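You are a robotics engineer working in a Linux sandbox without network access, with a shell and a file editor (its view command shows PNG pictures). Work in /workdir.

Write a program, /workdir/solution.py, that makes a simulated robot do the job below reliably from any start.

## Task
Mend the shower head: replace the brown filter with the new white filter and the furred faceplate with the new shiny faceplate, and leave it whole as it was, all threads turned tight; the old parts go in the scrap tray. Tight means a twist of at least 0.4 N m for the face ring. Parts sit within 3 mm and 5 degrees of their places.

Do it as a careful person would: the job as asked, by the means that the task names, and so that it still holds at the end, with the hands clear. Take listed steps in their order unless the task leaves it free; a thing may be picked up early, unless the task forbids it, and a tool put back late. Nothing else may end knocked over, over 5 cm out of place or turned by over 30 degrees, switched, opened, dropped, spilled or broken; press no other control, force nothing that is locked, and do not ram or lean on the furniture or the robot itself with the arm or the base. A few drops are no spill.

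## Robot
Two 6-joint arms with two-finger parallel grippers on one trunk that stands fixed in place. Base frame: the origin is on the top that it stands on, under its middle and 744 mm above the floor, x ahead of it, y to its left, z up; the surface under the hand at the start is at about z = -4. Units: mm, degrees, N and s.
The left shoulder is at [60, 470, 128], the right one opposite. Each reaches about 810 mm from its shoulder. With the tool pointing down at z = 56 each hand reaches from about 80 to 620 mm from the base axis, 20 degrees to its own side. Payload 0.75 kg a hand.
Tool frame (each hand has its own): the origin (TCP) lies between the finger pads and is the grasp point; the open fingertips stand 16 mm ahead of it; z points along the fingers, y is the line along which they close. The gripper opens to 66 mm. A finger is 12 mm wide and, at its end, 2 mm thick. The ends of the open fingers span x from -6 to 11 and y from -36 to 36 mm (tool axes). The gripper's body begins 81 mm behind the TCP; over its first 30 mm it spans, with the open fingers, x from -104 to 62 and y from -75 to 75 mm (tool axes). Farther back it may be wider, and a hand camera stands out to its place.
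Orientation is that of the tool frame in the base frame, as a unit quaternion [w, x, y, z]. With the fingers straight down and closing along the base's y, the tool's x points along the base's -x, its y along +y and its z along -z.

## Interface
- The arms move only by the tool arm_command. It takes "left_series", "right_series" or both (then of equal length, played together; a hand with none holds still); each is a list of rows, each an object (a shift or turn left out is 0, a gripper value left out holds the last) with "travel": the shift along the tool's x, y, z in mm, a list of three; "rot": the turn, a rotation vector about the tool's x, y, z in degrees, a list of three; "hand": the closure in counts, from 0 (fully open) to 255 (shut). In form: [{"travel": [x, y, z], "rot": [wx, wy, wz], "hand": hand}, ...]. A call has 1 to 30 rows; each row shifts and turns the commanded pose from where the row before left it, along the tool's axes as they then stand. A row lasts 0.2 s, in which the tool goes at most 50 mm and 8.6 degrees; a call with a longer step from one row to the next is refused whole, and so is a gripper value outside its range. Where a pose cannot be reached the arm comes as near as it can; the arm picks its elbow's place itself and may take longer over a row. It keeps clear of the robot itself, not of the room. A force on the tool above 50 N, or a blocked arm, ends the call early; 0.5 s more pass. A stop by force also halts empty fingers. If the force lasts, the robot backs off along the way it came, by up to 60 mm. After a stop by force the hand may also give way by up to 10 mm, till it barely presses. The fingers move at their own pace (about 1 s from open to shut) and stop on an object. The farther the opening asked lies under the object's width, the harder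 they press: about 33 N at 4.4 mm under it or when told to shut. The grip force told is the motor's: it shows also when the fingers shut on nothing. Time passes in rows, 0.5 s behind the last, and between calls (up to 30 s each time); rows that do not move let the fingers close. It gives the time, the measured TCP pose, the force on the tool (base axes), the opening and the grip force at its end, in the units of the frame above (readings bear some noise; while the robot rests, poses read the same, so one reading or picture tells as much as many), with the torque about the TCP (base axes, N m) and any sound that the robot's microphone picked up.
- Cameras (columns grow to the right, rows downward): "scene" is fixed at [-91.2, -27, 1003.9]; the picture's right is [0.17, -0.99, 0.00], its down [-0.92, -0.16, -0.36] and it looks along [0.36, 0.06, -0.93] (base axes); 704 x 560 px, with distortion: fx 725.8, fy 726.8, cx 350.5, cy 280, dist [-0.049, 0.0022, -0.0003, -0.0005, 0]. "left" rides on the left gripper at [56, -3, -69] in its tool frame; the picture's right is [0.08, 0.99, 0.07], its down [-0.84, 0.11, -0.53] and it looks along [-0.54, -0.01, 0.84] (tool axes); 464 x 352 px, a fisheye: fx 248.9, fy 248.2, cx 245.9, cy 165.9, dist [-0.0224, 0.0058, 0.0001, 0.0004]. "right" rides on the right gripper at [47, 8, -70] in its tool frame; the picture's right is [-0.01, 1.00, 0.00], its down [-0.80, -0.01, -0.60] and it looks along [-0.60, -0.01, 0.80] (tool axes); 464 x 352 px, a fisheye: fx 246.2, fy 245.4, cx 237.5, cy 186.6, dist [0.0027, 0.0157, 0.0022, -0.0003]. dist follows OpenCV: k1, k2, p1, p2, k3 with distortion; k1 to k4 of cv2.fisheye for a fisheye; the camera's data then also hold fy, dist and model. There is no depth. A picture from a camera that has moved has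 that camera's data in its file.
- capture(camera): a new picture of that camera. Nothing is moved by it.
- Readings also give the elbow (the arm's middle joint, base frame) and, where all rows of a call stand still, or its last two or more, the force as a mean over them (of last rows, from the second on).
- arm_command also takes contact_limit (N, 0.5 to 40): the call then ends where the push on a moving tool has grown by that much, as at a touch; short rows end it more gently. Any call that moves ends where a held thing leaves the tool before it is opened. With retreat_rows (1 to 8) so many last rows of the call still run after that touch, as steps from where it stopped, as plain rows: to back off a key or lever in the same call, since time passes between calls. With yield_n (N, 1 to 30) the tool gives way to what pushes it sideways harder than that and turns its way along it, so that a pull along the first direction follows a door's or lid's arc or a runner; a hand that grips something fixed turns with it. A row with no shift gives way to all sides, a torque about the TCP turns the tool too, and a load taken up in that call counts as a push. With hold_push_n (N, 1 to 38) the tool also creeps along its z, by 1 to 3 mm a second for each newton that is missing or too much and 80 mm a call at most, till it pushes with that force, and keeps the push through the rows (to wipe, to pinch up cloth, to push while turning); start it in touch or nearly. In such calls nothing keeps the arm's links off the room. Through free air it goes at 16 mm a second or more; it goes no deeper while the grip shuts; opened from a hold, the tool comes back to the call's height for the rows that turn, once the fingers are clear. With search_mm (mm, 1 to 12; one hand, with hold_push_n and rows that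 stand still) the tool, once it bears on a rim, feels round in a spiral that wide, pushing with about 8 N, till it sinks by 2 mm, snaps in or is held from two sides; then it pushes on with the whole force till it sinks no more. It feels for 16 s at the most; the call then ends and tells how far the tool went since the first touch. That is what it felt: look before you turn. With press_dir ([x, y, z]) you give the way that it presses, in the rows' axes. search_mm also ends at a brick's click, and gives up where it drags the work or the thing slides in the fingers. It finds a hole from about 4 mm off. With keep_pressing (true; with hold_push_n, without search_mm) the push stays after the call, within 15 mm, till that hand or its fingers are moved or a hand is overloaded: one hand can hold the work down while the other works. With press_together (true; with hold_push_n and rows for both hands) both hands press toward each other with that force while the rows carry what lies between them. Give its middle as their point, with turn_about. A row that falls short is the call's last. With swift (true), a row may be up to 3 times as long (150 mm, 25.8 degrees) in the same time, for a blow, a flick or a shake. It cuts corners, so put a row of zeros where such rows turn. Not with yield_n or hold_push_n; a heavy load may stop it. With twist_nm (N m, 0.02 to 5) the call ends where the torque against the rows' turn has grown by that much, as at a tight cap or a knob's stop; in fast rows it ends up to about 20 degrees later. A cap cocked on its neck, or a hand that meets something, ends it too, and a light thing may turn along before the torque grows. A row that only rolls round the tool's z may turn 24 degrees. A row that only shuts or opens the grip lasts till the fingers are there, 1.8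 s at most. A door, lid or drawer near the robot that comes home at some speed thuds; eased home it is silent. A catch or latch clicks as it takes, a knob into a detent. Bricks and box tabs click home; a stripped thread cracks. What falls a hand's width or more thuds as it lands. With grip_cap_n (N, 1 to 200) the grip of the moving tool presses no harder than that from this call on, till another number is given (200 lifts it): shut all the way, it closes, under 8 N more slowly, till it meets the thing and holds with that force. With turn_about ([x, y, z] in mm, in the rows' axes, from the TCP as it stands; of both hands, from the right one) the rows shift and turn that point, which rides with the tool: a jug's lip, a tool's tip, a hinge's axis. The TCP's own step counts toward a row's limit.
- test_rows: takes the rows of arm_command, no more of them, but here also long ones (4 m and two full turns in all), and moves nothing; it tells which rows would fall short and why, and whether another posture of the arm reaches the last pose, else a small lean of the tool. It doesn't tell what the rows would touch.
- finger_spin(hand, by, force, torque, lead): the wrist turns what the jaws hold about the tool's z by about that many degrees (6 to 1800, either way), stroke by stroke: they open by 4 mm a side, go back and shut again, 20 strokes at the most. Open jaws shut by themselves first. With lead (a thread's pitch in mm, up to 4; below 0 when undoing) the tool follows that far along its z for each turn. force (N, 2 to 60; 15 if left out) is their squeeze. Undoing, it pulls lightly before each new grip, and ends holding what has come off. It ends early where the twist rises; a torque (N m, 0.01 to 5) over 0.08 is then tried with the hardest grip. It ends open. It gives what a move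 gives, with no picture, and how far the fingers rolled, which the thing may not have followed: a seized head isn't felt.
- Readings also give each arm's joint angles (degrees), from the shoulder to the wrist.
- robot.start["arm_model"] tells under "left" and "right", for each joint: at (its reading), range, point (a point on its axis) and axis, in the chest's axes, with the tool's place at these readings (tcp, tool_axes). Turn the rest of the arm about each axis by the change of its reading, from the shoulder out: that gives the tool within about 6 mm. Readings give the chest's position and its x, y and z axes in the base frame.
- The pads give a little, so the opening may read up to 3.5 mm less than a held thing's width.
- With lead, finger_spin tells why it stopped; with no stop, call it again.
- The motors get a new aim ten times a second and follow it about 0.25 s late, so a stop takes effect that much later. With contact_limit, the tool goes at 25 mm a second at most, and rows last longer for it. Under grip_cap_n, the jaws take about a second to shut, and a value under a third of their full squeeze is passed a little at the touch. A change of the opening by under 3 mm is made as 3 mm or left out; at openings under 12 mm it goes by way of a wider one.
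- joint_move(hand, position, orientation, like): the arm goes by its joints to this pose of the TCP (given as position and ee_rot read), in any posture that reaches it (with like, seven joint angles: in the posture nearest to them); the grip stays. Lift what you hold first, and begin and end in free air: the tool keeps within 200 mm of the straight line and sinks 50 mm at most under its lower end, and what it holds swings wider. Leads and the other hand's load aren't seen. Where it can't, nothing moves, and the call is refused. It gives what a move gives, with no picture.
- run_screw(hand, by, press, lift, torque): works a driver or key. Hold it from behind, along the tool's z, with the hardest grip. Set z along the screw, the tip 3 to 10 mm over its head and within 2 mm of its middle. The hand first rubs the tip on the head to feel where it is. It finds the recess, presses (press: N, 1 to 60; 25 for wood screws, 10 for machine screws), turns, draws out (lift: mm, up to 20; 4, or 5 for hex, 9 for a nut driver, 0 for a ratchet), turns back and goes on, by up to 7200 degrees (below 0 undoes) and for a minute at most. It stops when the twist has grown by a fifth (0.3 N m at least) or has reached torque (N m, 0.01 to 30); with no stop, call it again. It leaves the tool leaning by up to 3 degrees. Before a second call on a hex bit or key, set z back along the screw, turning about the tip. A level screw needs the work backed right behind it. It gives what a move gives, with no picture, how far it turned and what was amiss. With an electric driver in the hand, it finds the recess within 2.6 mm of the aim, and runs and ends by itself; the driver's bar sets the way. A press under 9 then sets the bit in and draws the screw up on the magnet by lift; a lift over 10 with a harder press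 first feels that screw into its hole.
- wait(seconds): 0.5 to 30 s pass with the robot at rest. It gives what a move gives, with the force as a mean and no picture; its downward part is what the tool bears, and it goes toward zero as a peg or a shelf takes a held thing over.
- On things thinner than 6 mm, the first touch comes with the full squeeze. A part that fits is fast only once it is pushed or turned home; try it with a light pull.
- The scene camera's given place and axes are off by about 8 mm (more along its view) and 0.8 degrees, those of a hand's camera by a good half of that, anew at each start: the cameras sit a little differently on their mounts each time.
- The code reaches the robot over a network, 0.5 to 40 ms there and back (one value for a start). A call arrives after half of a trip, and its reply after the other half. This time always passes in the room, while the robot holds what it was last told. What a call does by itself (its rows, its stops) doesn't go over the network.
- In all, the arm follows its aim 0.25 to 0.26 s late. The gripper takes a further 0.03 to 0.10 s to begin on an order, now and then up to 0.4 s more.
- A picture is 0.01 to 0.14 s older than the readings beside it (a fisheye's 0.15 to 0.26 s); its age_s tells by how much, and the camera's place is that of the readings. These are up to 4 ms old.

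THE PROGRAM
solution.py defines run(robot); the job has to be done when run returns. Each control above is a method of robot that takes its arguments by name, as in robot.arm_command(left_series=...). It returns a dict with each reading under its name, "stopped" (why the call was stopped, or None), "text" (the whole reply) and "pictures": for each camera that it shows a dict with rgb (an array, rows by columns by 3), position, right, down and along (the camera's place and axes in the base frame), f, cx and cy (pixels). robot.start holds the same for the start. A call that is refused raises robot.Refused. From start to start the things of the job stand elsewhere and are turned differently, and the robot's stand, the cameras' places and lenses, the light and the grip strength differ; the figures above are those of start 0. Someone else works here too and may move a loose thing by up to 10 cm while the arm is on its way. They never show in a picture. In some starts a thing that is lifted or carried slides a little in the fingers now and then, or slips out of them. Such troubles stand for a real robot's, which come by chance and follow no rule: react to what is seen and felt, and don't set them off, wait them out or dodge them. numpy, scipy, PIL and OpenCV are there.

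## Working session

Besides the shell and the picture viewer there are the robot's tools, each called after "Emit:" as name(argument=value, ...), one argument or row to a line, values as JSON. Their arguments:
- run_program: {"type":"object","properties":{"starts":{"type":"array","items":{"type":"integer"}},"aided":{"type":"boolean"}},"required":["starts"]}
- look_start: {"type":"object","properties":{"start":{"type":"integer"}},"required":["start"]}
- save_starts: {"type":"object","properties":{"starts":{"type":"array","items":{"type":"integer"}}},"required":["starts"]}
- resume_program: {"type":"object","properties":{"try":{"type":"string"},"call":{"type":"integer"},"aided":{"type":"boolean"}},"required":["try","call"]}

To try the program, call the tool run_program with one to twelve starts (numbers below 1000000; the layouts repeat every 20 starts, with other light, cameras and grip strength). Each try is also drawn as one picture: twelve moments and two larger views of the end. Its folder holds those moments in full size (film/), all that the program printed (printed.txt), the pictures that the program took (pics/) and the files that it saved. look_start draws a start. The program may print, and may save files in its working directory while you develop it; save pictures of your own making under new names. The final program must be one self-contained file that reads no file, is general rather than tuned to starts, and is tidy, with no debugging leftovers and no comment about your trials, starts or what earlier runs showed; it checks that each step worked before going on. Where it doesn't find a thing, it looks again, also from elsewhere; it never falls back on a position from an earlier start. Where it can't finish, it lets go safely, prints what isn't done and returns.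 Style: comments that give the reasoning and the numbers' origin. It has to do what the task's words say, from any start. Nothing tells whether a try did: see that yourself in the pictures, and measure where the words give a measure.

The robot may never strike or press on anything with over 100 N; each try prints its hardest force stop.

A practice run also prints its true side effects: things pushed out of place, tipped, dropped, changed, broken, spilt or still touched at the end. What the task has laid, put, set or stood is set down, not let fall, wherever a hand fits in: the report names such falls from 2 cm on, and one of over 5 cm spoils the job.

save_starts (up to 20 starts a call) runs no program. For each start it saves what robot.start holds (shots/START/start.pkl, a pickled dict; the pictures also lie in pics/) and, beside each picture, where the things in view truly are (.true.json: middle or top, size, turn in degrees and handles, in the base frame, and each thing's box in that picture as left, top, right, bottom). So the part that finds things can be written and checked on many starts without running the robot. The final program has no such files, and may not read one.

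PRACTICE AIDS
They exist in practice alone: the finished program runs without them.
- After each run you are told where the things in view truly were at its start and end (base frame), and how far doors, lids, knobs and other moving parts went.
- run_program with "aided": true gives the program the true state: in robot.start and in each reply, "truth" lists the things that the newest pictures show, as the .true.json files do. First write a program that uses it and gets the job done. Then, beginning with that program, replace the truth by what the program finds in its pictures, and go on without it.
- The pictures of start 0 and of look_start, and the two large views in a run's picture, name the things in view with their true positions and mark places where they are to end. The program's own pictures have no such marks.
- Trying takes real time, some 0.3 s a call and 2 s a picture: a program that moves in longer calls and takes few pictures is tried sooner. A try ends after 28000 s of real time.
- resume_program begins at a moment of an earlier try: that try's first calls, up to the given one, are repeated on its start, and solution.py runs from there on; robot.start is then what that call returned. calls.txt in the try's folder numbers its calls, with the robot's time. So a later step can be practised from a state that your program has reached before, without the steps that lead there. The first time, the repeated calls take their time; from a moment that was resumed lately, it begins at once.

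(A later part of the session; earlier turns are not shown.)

```bash
cd /workdir; python3 -c "
import cv2,numpy as np,json
def crop(s,c,box,f):
    im=cv2.imread(f'shots/{s}/pics/000_{c}.png'); l,t,r,b=box
    return cv2.resize(im[t:b,l:r],None,fx=f,fy=f,interpolation=cv2.INTER_CUBIC)
a=crop(19,'scene',(370,0,704,320),3)
b=crop(12,'scene',(240,280,520,520),4)
cv2.imwrite('v/a.png',np.hstack([a,b]))
ims=[cv2.rotate(cv2.imread(f'shots/{s}/pics/000_{c}.png'),cv2.ROTATE_180) for s,c in [(0,'right'),(1,'left'),(2,'left'),(3,'right'),(6,'right'),(9,'left'),(14,'right'),(13,'left')]]
cv2.imwrite('v/b.png',np.vstack([np.hstack(ims[:4]),np.hstack(ims[4:])]))
"
```

```text
(no output)
```

View /workdir/v/a.png

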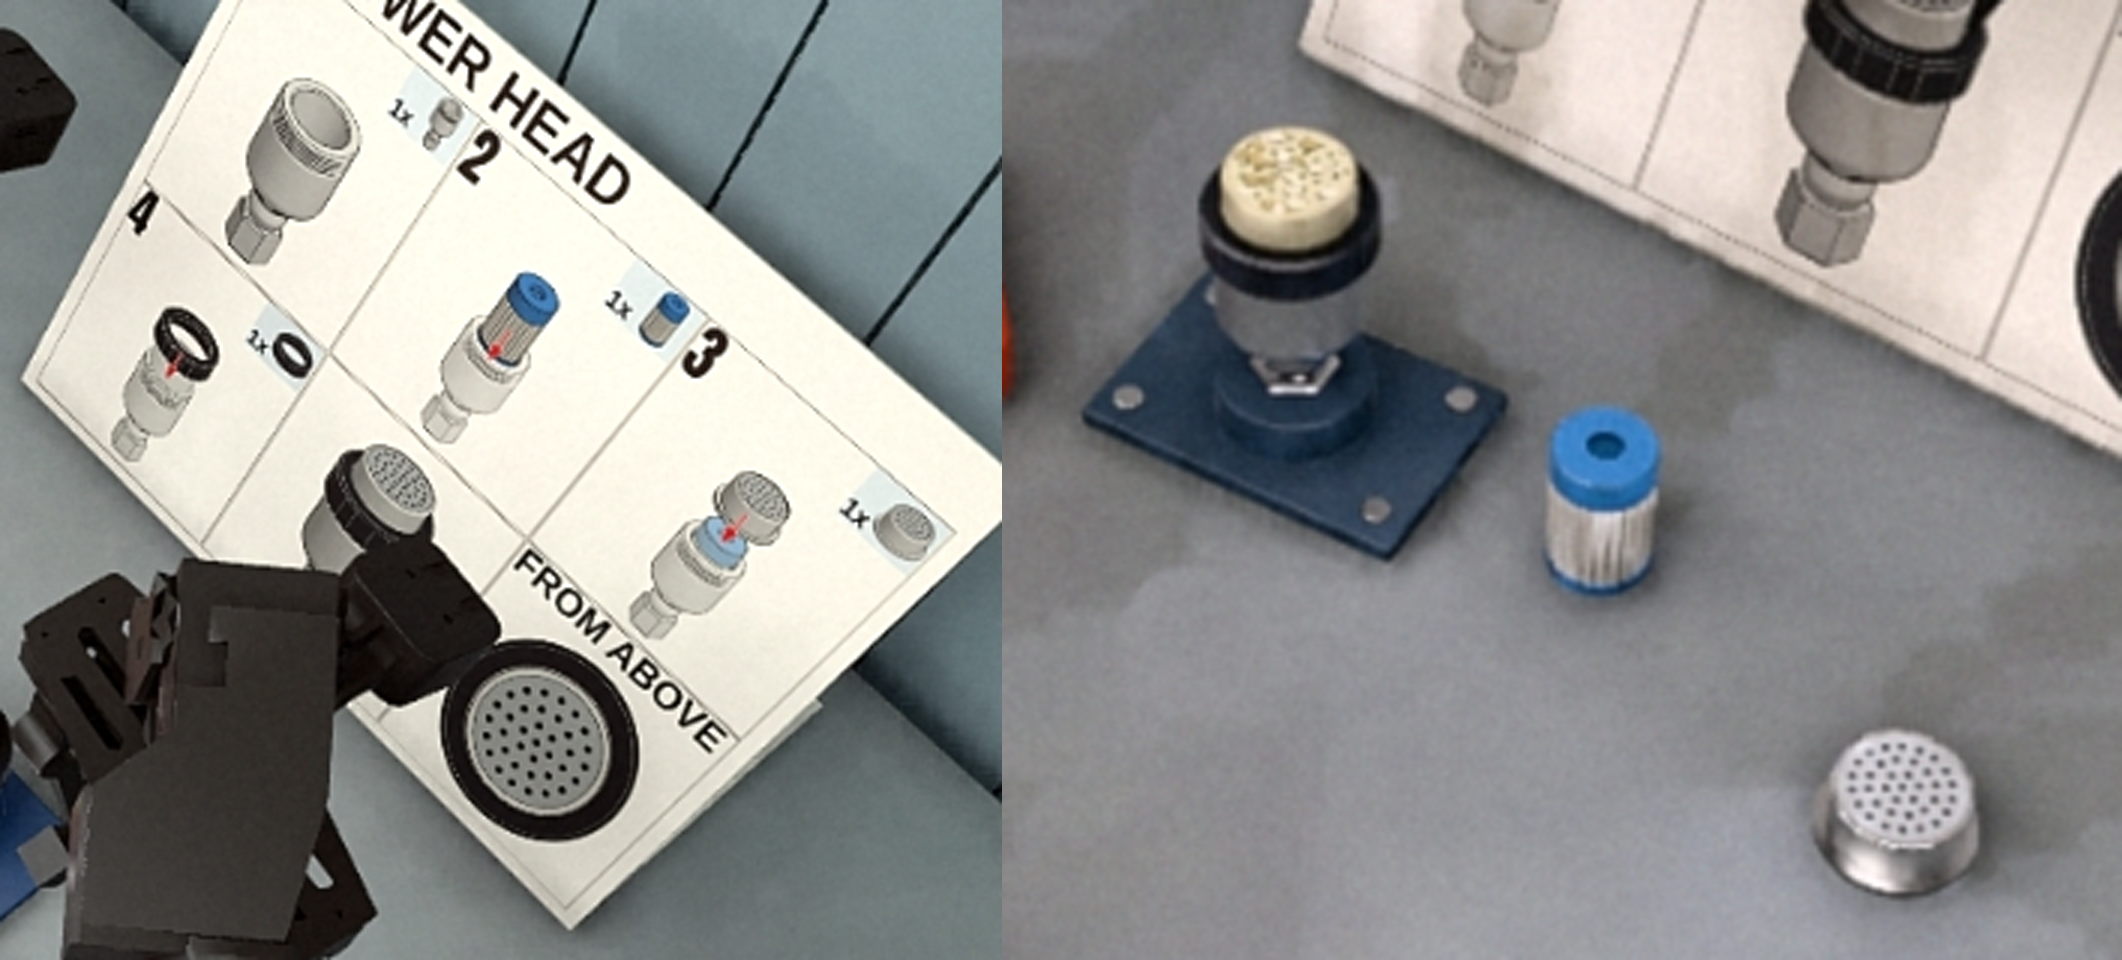

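View /workdir/v/b.png

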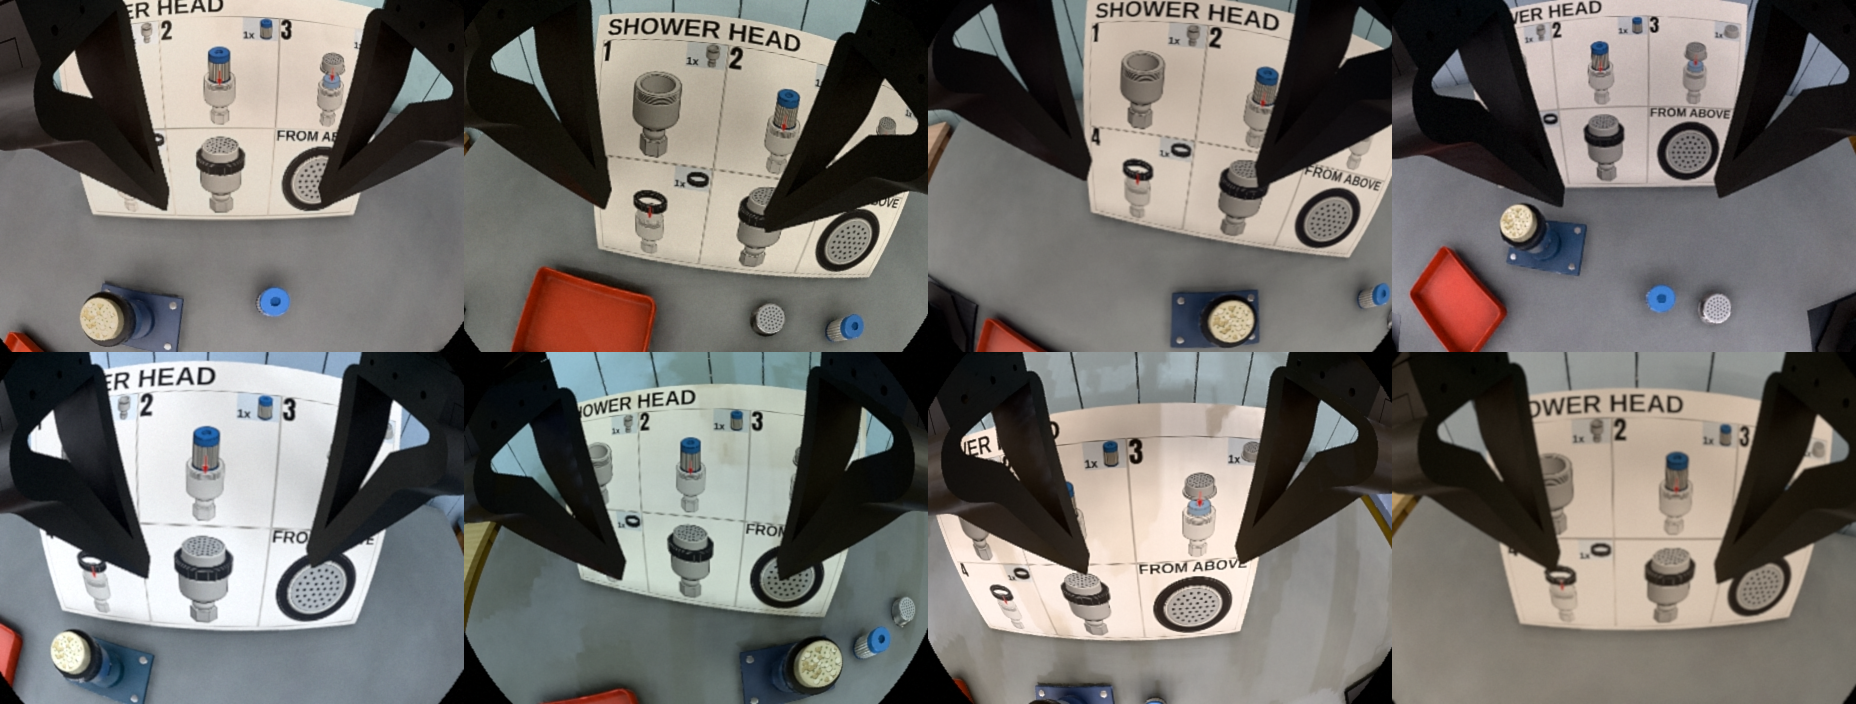

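```bash
cd /workdir; mkdir -p dev; cat > dev/base.py <<'EOF'
import pickle
import numpy as np
from scipy.spatial.transform import Rotation as Rot
np.set_printoptions(precision=2, suppress=True, linewidth=200)
DOWN = np.diag([-1.0, 1.0, -1.0])
LOG = []
def pose(r, side):
    w, x, y, z = r[side + "_ee_rot"]
    return np.array(r[side + "_position"], float), Rot.from_quat([x, y, z, w]).as_matrix()
def rv(R): return np.degrees(Rot.from_matrix(R).as_rotvec())
def ro(v): return Rot.from_rotvec(np.radians(v)).as_matrix()
def save():
    pickle.dump(LOG, open('log.pkl', 'wb'))
class Arm:
    def __init__(s, robot, side):
        s.robot, s.side = robot, side
        s.r = robot.start
        s.p, s.R = pose(s.r, side)
        s.cp, s.cR = s.p.copy(), s.R.copy()
    def note(s, r, tag):
        s.r = r
        s.p, s.R = pose(r, s.side)
        LOG.append(dict(tag=tag, side=s.side, cp=s.cp.copy(), cR=s.cR.copy(), r=r))
        print(tag, s.side, 't', r['clock'], 'p', s.p, 'p-cp', s.p - s.cp, 'dR', rv(s.R @ s.cR.T), 'F', r[s.side + '_wrist_force'], 'T', r[s.side + '_torque'], 'w', r[s.side + '_grip_width'], r[s.side + '_finger_force'], r['stopped'], list(r.get('pictures', {})))
        return r
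    def go(s, p=None, R=None, step=30, hand=None, still=0, tag='go', **kw):
        p = s.cp if p is None else np.array(p, float)
        R = s.cR if R is None else R
        w = rv(s.cR.T @ R)
        n = int(max(1, np.ceil(np.linalg.norm(p - s.cp) / step), np.ceil(np.linalg.norm(w) / 8)))
        rows = []
        for i in range(n):
            Ri = s.cR @ ro(w * i / n)
            row = dict(travel=(Ri.T @ (p - s.cp) / n).tolist(), rot=(w / n).tolist())
            if hand is not None: row['hand'] = hand
            rows.append(row)
        rows += [dict(travel=[0, 0, 0])] * still
        s.cp, s.cR = p.copy(), R.copy()
        return s.note(s.robot.arm_command(**{s.side + '_series': rows}, **kw), tag)
    def snap(s, tag='snap', cam=None):
        r = s.robot.capture(camera=cam or s.side)
        LOG.append(dict(tag=tag, side=s.side, cp=s.cp.copy(), cR=s.cR.copy(), r=r, last=s.r))
        return r
EOF
cat > dev/e1.py <<'EOF'
def run(robot):
    T = {t['name']: t for t in robot.start['truth']} if isinstance(robot.start['truth'], list) else None
    print(robot.start['truth'])
    L, Rr = Arm(robot, 'left'), Arm(robot, 'right')
    try:
        for i in range(3): r = L.go(tag='zero')
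        print(r['text']); print(r.keys())
        Rr.go([250, -280, 250], DOWN)
        h = np.array(T['face ring']['centre'])
        L.go(h + [0, 0, 130], DOWN)
        r = L.snap(); print(r['text']); print(r.keys())
        L.go(tag='zero')
        L.go(h + [0, 0, 70], DOWN); L.snap()
        for ax in range(3):
            for sg in [1] * 6 + [-1] * 10 + [1] * 4:
                L.go(L.cp + np.eye(3)[ax] * sg * 1.5, tag='ax%d%+d' % (ax, sg))
            L.snap()
        for yaw in (-50, -100, 40, 90, 130):
            L.go(h + [0, 0, 70], ro([0, 0, yaw]) @ DOWN); L.snap(); print(L.r['left_joint angles'])
        L.snap(cam='scene')
    finally:
        save()
EOF
cat dev/base.py dev/e1.py > solution.py
```

```text
(no output)
```

Emit:
run_program(
  starts=[0],
  aided=true,
)

```text
start 0: the program ran to its end; ended at 62 s after 83 calls; force stops 0; side effects: none; picture: runs/002_start0/film.png
truly, at the start (base frame, mm): white filter middle [301.0, -115.0, 22.0], turned -47.0 degrees; shiny faceplate middle [103.0, -8.0, 6.0], turned 15.0 degrees; face ring middle [278.0, 55.0, 85.0], turned -96.0 degrees; furred faceplate middle [278.0, 55.0, 96.0], turned -96.0 degrees; scrap top [134.0, 196.0, 0.0], turned -113.0 degrees; leaflet middle [515.0, -61.0, 124.0], turned -92.0 degrees; shower head body middle [278.0, 55.0, 45.0], turned -96.0 degrees; scrap tray middle [134.0, 196.0, 10.0], turned -113.0 degrees
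truly, at the end (base frame, mm): white filter middle [301.0, -115.0, 22.0], turned -47.0 degrees; shiny faceplate middle [103.0, -8.0, 6.0], turned 15.0 degrees; face ring middle [278.0, 55.0, 85.0], turned -96.0 degrees; furred faceplate middle [278.0, 55.0, 96.0], turned -96.0 degrees; scrap top [134.0, 196.0, 0.0], turned -113.0 degrees; shower head body middle [278.0, 55.0, 45.0], turned -96.0 degrees; scrap tray middle [134.0, 196.0, 10.0], turned -113.0 degrees; leaflet middle [515.0, -61.0, 124.0], turned -92.0 degrees
[]
ax2-1 left t 43.3 p [278.5  54.2 151.8] p-cp [ 0.5 -0.8 -6.2] dR [0.8  0.23 0.  ] F [2.4, -6.0, 0.1] T [0.08, 0.01, 0.0] w 66.0 0.1 None []
ax2-1 left t 44.0 p [278.9  53.2 151.8] p-cp [ 0.9 -1.8 -4.7] dR [0.46 0.23 0.  ] F [4.4, -8.9, 2.1] T [0.11, 0.0, 0.01] w 66.0 0.0 None []
ax2-1 left t 44.7 p [279.   53.3 151. ] p-cp [ 1.  -1.7 -4. ] dR [0.46 0.23 0.  ] F [4.6, -9.5, 1.9] T [0.09, 0.01, -0.02] w 66.0 0.0 None []
ax2-1 left t 45.4 p [278.8  53.4 149.8] p-cp [ 0.8 -1.6 -3.7] dR [0.46 0.11 0.  ] F [3.5, -8.1, 2.1] T [0.11, -0.01, 0.03] w 66.0 0.1 None []
ax2-1 left t 46.1 p [279.2  52.6 150. ] p-cp [ 1.2 -2.4 -2. ] dR [0.34 0.   0.  ] F [3.4, -7.1, 1.9] T [0.13, -0.03, 0.01] w 66.0 0.0 None []
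ax2-1 left t 46.9 p [279.   52.8 148.2] p-cp [ 1.  -2.2 -2.3] dR [0.34 0.11 0.  ] F [4.2, -7.8, 2.2] T [0.12, 0.02, -0.01] w 66.0 0.1 None []
ax2-1 left t 47.6 p [278.8  53.3 146.1] p-cp [ 0.8 -1.7 -2.9] dR [0.34 0.11 0.  ] F [3.7, -6.3, 1.4] T [0.08, 0.05, -0.03] w 66.0 0.1 None []
ax2+1 left t 48.3 p [278.7  53.3 146.1] p-cp [ 0.7 -1.7 -4.4] dR [0.34 0.11 0.  ] F [4.9, -7.2, 1.3] T [-0.05, -0.08, 0.02] w 66.0 0.1 None []
ax2+1 left t 49.0 p [278.5  53.8 146.1] p-cp [ 0.5 -1.2 -5.9] dR [0.46 0.23 0.  ] F [3.0, -5.8, 0.5] T [-0.04, -0.06, 0.03] w 66.0 0.0 None []
ax2+1 left t 49.7 p [278.   55.1 146.3] p-cp [ 0.   0.1 -7.2] dR [0.92 0.34 0.  ] F [-0.1, -1.4, -2.2] T [-0.05, -0.08, -0.03] w 66.0 0.1 None []
ax2+1 left t 50.5 p [277.8  55.6 146.2] p-cp [-0.2  0.6 -8.8] dR [1.15 0.34 0.  ] F [1.5, -0.7, -2.5] T [-0.06, -0.11, -0.04] w 66.0 0.1 None []
go left t 52.4 p [277.8  55.5 146.6] p-cp [-0.2  0.5 -8.4] dR [1.07 0.39 0.46] F [1.8, -4.3, -1.2] T [0.11, 0.01, 0.09] w 66.0 0.1 None []
[62.3, 23.4, 0.0, 72.9, -0.1, 84.8, 12.8]
go left t 54.3 p [278.1  56.6 147.1] p-cp [ 0.1  1.6 -7.9] dR [1.42 0.45 0.67] F [-1.4, 3.7, -3.4] T [-0.02, -0.08, 0.08] w 66.0 0.1 None []
[62.3, 23.5, 0.0, 72.8, -0.3, 85.1, -36.9]
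go left t 58.5 p [278.   55.7 147.7] p-cp [ 0.   0.7 -7.3] dR [ 1.22  0.32 -0.38] F [0.2, -0.2, -2.5] T [-0.04, -0.06, -0.07] w 66.0 0.1 None []
[62.3, 23.5, 0.0, 72.7, -0.2, 85.1, 101.9]
go left t 60.4 p [278.1  55.  147.8] p-cp [ 0.1  0.  -7.2] dR [ 0.89  0.24 -0.57] F [1.3, -3.4, -1.6] T [-0.07, -0.09, -0.13] w 66.0 0.0 None []
[62.3, 23.5, 0.0, 72.7, -0.1, 84.8, 151.7]
go left t 61.7 p [278.5  54.8 147.8] p-cp [ 0.5 -0.2 -7.2] dR [  0.81   0.38 -17.41] F [2.0, -3.7, -0.9] T [0.0, -0.08, -0.14] w 66.0 0.2 None []
[62.3, 23.4, 0.0, 72.7, -0.2, 84.7, 174.9]
```

```bash
cd /workdir; ls runs/002_start0 runs/002_start0/pics; cut -c1-220 runs/002_start0/printed.txt | sed -n 2,90p
```

```text
runs/002_start0:
calls.txt
film
film.png
log.pkl
pics
printed.txt
solution.py

runs/002_start0/pics:
000_left.json
000_left.png
000_right.json
000_right.png
000_scene.json
000_scene.png
007_left.json
007_left.png
010_left.json
010_left.png
034_left.json
034_left.png
057_left.json
057_left.png
081_left.json
081_left.png
083_left.json
083_left.png
085_left.json
085_left.png
088_left.json
088_left.png
090_left.json
090_left.png
092_left.json
092_left.png
093_scene.json
093_scene.png
zero left t 0.7 p [306.4 177.2 297.1] p-cp [-0.1  0.1  0. ] dR [0. 0. 0.] F [-1.0, 1.5, -0.8] T [-0.04, -0.07, -0.02] w 66.0 0.1 None []
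zero left t 1.4 p [306.4 177.2 297.1] p-cp [-0.1  0.1  0. ] dR [0. 0. 0.] F [0.6, 0.2, -0.2] T [-0.06, -0.05, 0.0] w 66.0 0.0 None []
zero left t 2.2 p [306.4 177.2 297.1] p-cp [-0.1  0.1  0. ] dR [0. 0. 0.] F [-0.1, 0.5, -0.8] T [-0.03, -0.03, 0.02] w 66.0 0.0 None []
clock: 2.2
left_position: [306.4, 177.2, 297.1]
left_ee_rot: [-0.007, 0.002, 1.0, 0.009]
left_wrist_force: [-0.1, 0.5, -0.8]
left_mean force: [-0.58, 0.81, -0.6]
left_torque: [-0.03, -0.03, 0.02]
left_grip_width: 66.0
left_finger_force: 0.0
left_joint angles: [49.9, 7.4, 0.0, 67.3, 0.0, 106.6, 49.6]
left_elbow: [123.0, 395.0, 418.0]
right_position: [344.1, -71.9, 249.6]
right_ee_rot: [-0.008, -0.005, 1.0, -0.01]
right_wrist_force: [1.7, 0.8, 0.2]
right_mean force: [0.47, 0.85, 0.35]
right_torque: [0.06, -0.03, 0.01]
right_grip_width: 66.0
right_finger_force: 0.1
right_joint angles: [54.5, 32.5, 0.0, 38.0, 0.1, 111.0, 53.9]
right_elbow: [183.1, -298.0, 348.9]
left joints allow a turn about the tool's z of: [220.0, -120.0]
chest position: [-0.0, 0.1, 128.1]
chest axes: [[1.0, 0.0, 0.0], [0.0, 1.0, 0.0], [0.0, 0.0, 1.0]]
dict_keys(['stopped', 'text', 'clock', 'left_position', 'left_ee_rot', 'left_wrist_force', 'left_mean force', 'left_torque', 'left_grip_width', 'left_finger_force', 'left_joint angles', 'left_elbow', 'right_position', 'r
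go right t 4.3 p [ 250.6 -278.9  250.1] p-cp [0.6 1.1 0.1] dR [ 0.34 -0.34 -0.11] F [4.4, 3.9, 3.1] T [-0.03, -0.08, -0.12] w 66.0 0.0 None []
go left t 5.9 p [276.8  56.5 214. ] p-cp [-1.2  1.5 -1. ] dR [ 0.46  0.11 -0.23] F [-3.6, 7.2, -2.4] T [0.09, 0.0, -0.03] w 66.0 0.1 None []
taken
dict_keys(['stopped', 'text', 'taken', 'truth', 'pictures'])
zero left t 6.6 p [277.3  55.7 214.2] p-cp [-0.7  0.7 -0.8] dR [ 0.34  0.   -0.23] F [-2.9, 5.2, -1.6] T [0.11, -0.04, -0.1] w 66.0 0.0 None []
go left t 7.5 p [278.1  54.2 157.5] p-cp [ 0.1 -0.8  2.5] dR [-0.11 -0.23 -0.11] F [2.4, -3.2, 2.1] T [0.09, 0.01, -0.07] w 66.0 0.0 None []
ax0+1 left t 8.2 p [278.   54.5 155.8] p-cp [-1.5 -0.5  0.8] dR [ 0.   -0.11 -0.11] F [-1.3, 2.0, -1.4] T [-0.06, -0.07, 0.01] w 66.0 0.0 None []
ax0+1 left t 8.9 p [279.1  55.7 155.1] p-cp [-1.9  0.7  0.1] dR [0.23 0.   0.  ] F [-5.4, 7.2, -3.3] T [-0.07, -0.04, 0.05] w 66.0 0.0 None []
ax0+1 left t 9.7 p [280.1  56.4 154.2] p-cp [-2.4  1.4 -0.8] dR [0.34 0.   0.11] F [-5.6, 10.2, -3.5] T [-0.02, -0.07, 0.09] w 66.0 0.2 None []
ax0+1 left t 10.4 p [281.7  56.1 154.5] p-cp [-2.3  1.1 -0.5] dR [0.34 0.   0.11] F [-5.6, 9.7, -3.1] T [-0.06, -0.11, 0.11] w 66.0 0.1 None []
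ax0+1 left t 11.1 p [283.2  56.  154.8] p-cp [-2.3  1.  -0.2] dR [0.34 0.   0.11] F [-5.5, 9.5, -3.4] T [-0.02, -0.09, 0.08] w 66.0 0.1 None []
ax0+1 left t 11.8 p [284.7  55.3 154.8] p-cp [-2.3  0.3 -0.2] dR [0.34 0.   0.11] F [-5.5, 9.2, -3.5] T [-0.06, -0.07, 0.08] w 66.0 0.0 None []
ax0-1 left t 12.5 p [284.7  55.2 154.8] p-cp [-0.8  0.2 -0.2] dR [0.34 0.   0.11] F [-2.3, 3.7, -0.5] T [0.12, 0.01, 0.04] w 66.0 0.0 None []
ax0-1 left t 13.2 p [284.9  54.8 154.8] p-cp [ 0.9 -0.2 -0.2] dR [0.23 0.   0.11] F [0.8, -1.2, 1.3] T [0.07, -0.03, 0.0] w 66.0 0.0 None []
ax0-1 left t 13.9 p [285.2  54.6 154.7] p-cp [ 2.7 -0.4 -0.3] dR [ 0.11 -0.11  0.11] F [2.9, -5.3, 2.6] T [0.08, -0.05, -0.01] w 66.0 0.2 None []
ax0-1 left t 14.6 p [285.2  54.7 154.6] p-cp [ 4.2 -0.3 -0.4] dR [ 0.11 -0.11  0.11] F [4.1, -4.8, 2.9] T [0.12, 0.0, -0.09] w 66.0 0.1 None []
ax0-1 left t 15.3 p [283.9  54.3 153.7] p-cp [ 4.4 -0.7 -1.3] dR [0.23 0.   0.  ] F [4.2, -6.9, 2.3] T [0.04, -0.06, -0.1] w 66.0 0.0 None []
ax0-1 left t 16.1 p [282.   54.4 152.4] p-cp [ 4.  -0.6 -2.6] dR [0.34 0.   0.  ] F [4.9, -7.7, 1.3] T [0.09, -0.04, -0.12] w 66.0 0.1 None []
ax0-1 left t 16.8 p [281.7  54.2 151.5] p-cp [ 5.2 -0.8 -3.5] dR [0.46 0.11 0.  ] F [4.4, -7.1, 2.4] T [0.09, 0.0, -0.15] w 66.0 0.1 None []
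ax0-1 left t 17.5 p [279.9  54.8 150.2] p-cp [ 4.9 -0.2 -4.8] dR [0.57 0.23 0.  ] F [5.7, -9.2, 0.9] T [0.06, -0.06, -0.1] w 66.0 0.2 None []
ax0-1 left t 18.2 p [277.9  54.  149.4] p-cp [ 4.4 -1.  -5.6] dR [0.69 0.23 0.  ] F [7.0, -10.4, 2.2] T [0.08, 0.01, -0.1] w 66.0 0.1 None []
ax0-1 left t 18.9 p [275.5  54.3 149.4] p-cp [ 3.5 -0.7 -5.6] dR [0.8  0.34 0.  ] F [5.1, -9.4, 1.3] T [0.09, -0.03, -0.12] w 66.0 0.1 None []
ax0+1 left t 19.6 p [275.3  54.2 149.4] p-cp [ 1.8 -0.8 -5.6] dR [0.8  0.34 0.  ] F [4.2, -7.6, 1.5] T [0.02, -0.04, -0.07] w 66.0 0.1 None []
ax0+1 left t 20.3 p [275.3  54.2 149.4] p-cp [ 0.3 -0.8 -5.6] dR [0.69 0.34 0.  ] F [3.5, -7.4, 0.7] T [-0.03, -0.04, -0.05] w 66.0 0.0 None []
ax0+1 left t 21.0 p [275.1  54.5 149.4] p-cp [-1.4 -0.5 -5.6] dR [0.8  0.34 0.  ] F [0.1, 1.5, -2.9] T [-0.05, -0.05, 0.02] w 66.0 0.0 None []
ax0+1 left t 21.8 p [276.   54.9 150. ] p-cp [-2.  -0.1 -5. ] dR [0.8  0.34 0.11] F [-3.4, 4.2, -3.0] T [-0.05, -0.08, 0.09] w 66.0 0.1 None []
ax1+1 left t 22.6 p [276.9  54.7 150.1] p-cp [-1.1 -1.8 -4.9] dR [0.69 0.23 0.11] F [2.6, -5.9, 0.4] T [0.11, 0.0, 0.07] w 66.0 0.0 None []
ax1+1 left t 23.3 p [276.6  55.3 148.1] p-cp [-1.4 -2.7 -6.9] dR [0.8  0.34 0.11] F [4.4, -11.1, 1.0] T [0.1, -0.04, 0.12] w 66.0 0.1 None []
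ax1+1 left t 24.0 p [278.   56.4 148.1] p-cp [ 0.  -3.1 -6.9] dR [0.8  0.34 0.11] F [3.8, -10.7, 1.5] T [0.11, 0.0, 0.13] w 66.0 0.0 None []
ax1+1 left t 24.8 p [277.6  57.9 148.4] p-cp [-0.4 -3.1 -6.6] dR [0.8  0.34 0.11] F [4.6, -10.9, 1.1] T [0.09, 0.02, 0.07] w 66.0 0.0 None []
ax1+1 left t 25.5 p [277.   59.1 148.4] p-cp [-1.  -3.4 -6.6] dR [0.69 0.23 0.11] F [5.3, -10.4, 1.1] T [0.04, -0.02, 0.08] w 66.0 0.1 None []
ax1+1 left t 26.2 p [277.   60.8 148.2] p-cp [-1.  -3.2 -6.8] dR [0.69 0.23 0.11] F [5.4, -10.1, 2.2] T [0.09, 0.01, 0.13] w 66.0 0.0 None []
ax1-1 left t 26.9 p [277.   61.  147.9] p-cp [-1.  -1.5 -7.1] dR [0.69 0.34 0.11] F [1.6, -3.7, -0.9] T [-0.07, -0.06, 0.1] w 66.0 0.0 None []
ax1-1 left t 27.6 p [276.5  61.8 147.8] p-cp [-1.5  0.8 -7.2] dR [1.03 0.34 0.11] F [-1.9, 2.9, -3.6] T [-0.04, -0.08, 0.09] w 66.0 0.0 None []
ax1-1 left t 28.4 p [276.9  60.8 150.1] p-cp [-1.1  1.3 -4.9] dR [0.8  0.34 0.11] F [-3.9, 5.3, -4.2] T [-0.05, -0.08, 0.05] w 66.0 0.0 None []
ax1-1 left t 29.1 p [277.6  60.2 152. ] p-cp [-0.4  2.2 -3. ] dR [0.57 0.23 0.11] F [-3.2, 8.0, -3.8] T [-0.01, -0.07, -0.02] w 66.0 0.2 None []
ax1-1 left t 29.8 p [278.1  59.4 153.6] p-cp [ 0.1  2.9 -1.4] dR [0.46 0.11 0.11] F [-4.4, 8.7, -2.9] T [-0.09, -0.09, 0.04] w 66.0 0.0 None []
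ax1-1 left t 30.5 p [278.5  58.2 154.1] p-cp [ 0.5  3.2 -0.9] dR [0.34 0.   0.11] F [-5.4, 9.5, -3.2] T [-0.05, -0.06, -0.05] w 66.0 0.2 None []
ax1-1 left t 31.2 p [278.9  57.2 153.9] p-cp [ 0.9  3.7 -1.1] dR [0.34 0.   0.11] F [-5.0, 10.6, -2.7] T [-0.08, -0.06, -0.11] w 66.0 0.0 None []
ax1-1 left t 31.9 p [279.8  55.2 154.6] p-cp [ 1.8  3.2 -0.4] dR [0.34 0.   0.11] F [-3.8, 9.1, -3.3] T [-0.07, -0.12, -0.09] w 66.0 0.1 None []
ax1-1 left t 32.6 p [279.1  53.9 154.3] p-cp [ 1.1  3.4 -0.7] dR [0.34 0.   0.  ] F [-4.7, 10.2, -3.2] T [-0.05, -0.1, -0.11] w 66.0 0.0 None []
ax1-1 left t 33.3 p [279.7  51.8 153.7] p-cp [ 1.7  2.8 -1.3] dR [0.34 0.   0.  ] F [-4.1, 9.4, -2.9] T [-0.06, -0.08, -0.09] w 66.0 0.0 None []
ax1+1 left t 34.0 p [279.7  51.7 153.7] p-cp [ 1.7  1.2 -1.3] dR [0.34 0.   0.  ] F [-1.1, 2.7, -0.2] T [0.03, -0.03, -0.08] w 66.0 0.0 None []
ax1+1 left t 34.8 p [279.9  51.4 153.7] p-cp [ 1.9 -0.6 -1.3] dR [0.23 0.   0.  ] F [2.8, -3.7, 2.7] T [0.09, 0.03, -0.05] w 66.0 0.1 None []
ax1+1 left t 35.5 p [279.4  52.2 152. ] p-cp [ 1.4 -1.3 -3. ] dR [0.46 0.11 0.  ] F [5.0, -7.6, 2.2] T [0.06, 0.03, -0.05] w 66.0 0.0 None []
ax1+1 left t 36.2 p [278.7  53.2 149.4] p-cp [ 0.7 -1.8 -5.6] dR [0.69 0.23 0.  ] F [5.8, -9.7, 1.8] T [0.09, -0.03, -0.02] w 66.0 0.1 None []
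ax2+1 left t 36.9 p [278.6  53.4 149.4] p-cp [ 0.6 -1.6 -7.1] dR [0.69 0.34 0.  ] F [3.5, -9.0, -0.5] T [-0.06, -0.04, 0.0] w 66.0 0.2 None []
ax2+1 left t 37.6 p [278.2  54.6 149.1] p-cp [ 0.2 -0.4 -8.9] dR [1.15 0.34 0.  ] F [1.3, -2.4, -2.5] T [-0.03, -0.04, -0.01] w 66.0 0.0 None []
ax2+1 left t 38.3 p [278.1  55.1 149.3] p-cp [  0.1   0.1 -10.2] dR [1.26 0.46 0.  ] F [0.9, -1.2, -4.2] T [-0.07, -0.06, 0.03] w 66.0 0.0 None []
ax2+1 left t 39.0 p [277.3  56.2 149.9] p-cp [ -0.7   1.2 -11.1] dR [1.49 0.57 0.  ] F [-1.0, 0.6, -3.4] T [-0.04, -0.06, 0.01] w 66.0 0.1 None []
ax2+1 left t 39.7 p [277.1  56.2 151.3] p-cp [ -0.9   1.2 -11.2] dR [1.49 0.69 0.  ] F [-0.8, 1.0, -3.7] T [-0.03, -0.05, 0.03] w 66.0 0.0 None []
ax2+1 left t 40.5 p [277.   56.4 151.7] p-cp [ -1.    1.4 -12.3] dR [1.49 0.69 0.  ] F [-0.2, 0.6, -5.0] T [-0.06, -0.08, 0.01] w 66.0 0.1 None []
ax2-1 left t 41.2 p [277.1  56.7 152.1] p-cp [ -0.9   1.7 -10.4] dR [1.49 0.69 0.  ] F [-0.4, -2.1, -3.3] T [0.04, -0.01, 0.0] w 66.0 0.1 None []
ax2-1 left t 41.9 p [277.6  55.8 151.8] p-cp [-0.4  0.8 -9.2] dR [1.26 0.57 0.  ] F [1.6, -3.3, -2.0] T [0.09, -0.01, 0.05] w 66.0 0.1 None []
ax2-1 left t 42.6 p [277.9  55.4 151.8] p-cp [-0.1  0.4 -7.7] dR [1.26 0.46 0.  ] F [1.1, -2.3, -2.2] T [0.08, -0.02, 0.0] w 66.0 0.0 None []
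ax2-1 left t 43.3 p [278.5  54.2 151.8] p-cp [ 0.5 -0.8 -6.2] dR [0.8  0.23 0.  ] F [2.4, -6.0, 0.1] T [0.08, 0.01, 0.0] w 66.0 0.1 None []
ax2-1 left t 44.0 p [278.9  53.2 151.8] p-cp [ 0.9 -1.8 -4.7] dR [0.46 0.23 0.  ] F [4.4, -8.9, 2.1] T [0.11, 0.0, 0.01] w 66.0 0.0 None []
ax2-1 left t 44.7 p [279.   53.3 151. ] p-cp [ 1.  -1.7 -4. ] dR [0.46 0.23 0.  ] F [4.6, -9.5, 1.9] T [0.09, 0.01, -0.02] w 66.0 0.0 None []
ax2-1 left t 45.4 p [278.8  53.4 149.8] p-cp [ 0.8 -1.6 -3.7] dR [0.46 0.11 0.  ] F [3.5, -8.1, 2.1] T [0.11, -0.01, 0.03] w 66.0 0.1 None []
ax2-1 left t 46.1 p [279.2  52.6 150. ] p-cp [ 1.2 -2.4 -2. ] dR [0.34 0.   0.  ] F [3.4, -7.1, 1.9] T [0.13, -0.03, 0.01] w 66.0 0.0 None []
ax2-1 left t 46.9 p [279.   52.8 148.2] p-cp [ 1.  -2.2 -2.3] dR [0.34 0.11 0.  ] F [4.2, -7.8, 2.2] T [0.12, 0.02, -0.01] w 66.0 0.1 None []
ax2-1 left t 47.6 p [278.8  53.3 146.1] p-cp [ 0.8 -1.7 -2.9] dR [0.34 0.11 0.  ] F [3.7, -6.3, 1.4] T [0.08, 0.05, -0.03] w 66.0 0.1 None []
ax2+1 left t 48.3 p [278.7  53.3 146.1] p-cp [ 0.7 -1.7 -4.4] dR [0.34 0.11 0.  ] F [4.9, -7.2, 1.3] T [-0.05, -0.08, 0.02] w 66.0 0.1 None []
```

```bash
cd /workdir; cat > dev/mont.py <<'EOF'
import sys,cv2,numpy as np,os
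def mont(files,out,cols=4,f=1.0,size=(464,352)):
    ims=[]
    for p in files:
        im=cv2.imread(p) if isinstance(p,str) else p
        im=cv2.resize(im,(int(size[0]*f),int(size[1]*f)),interpolation=cv2.INTER_CUBIC if f>1 else cv2.INTER_AREA)
        if isinstance(p,str): cv2.putText(im,os.path.basename(p)[:-4],(4,14),0,.5,(0,255,255),1)
        ims.append(im)
    while len(ims)%cols: ims.append(np.zeros_like(ims[0]))
    cv2.imwrite(out,np.vstack([np.hstack(ims[i:i+cols]) for i in range(0,len(ims),cols)]))
if __name__=='__main__':
    mont(sys.argv[3:],'/workdir/v/a.png',int(sys.argv[1]),float(sys.argv[2]))
EOF
python3 dev/mont.py 4 1 runs/002_start0/pics/*.png
```

```text
(no output)
```

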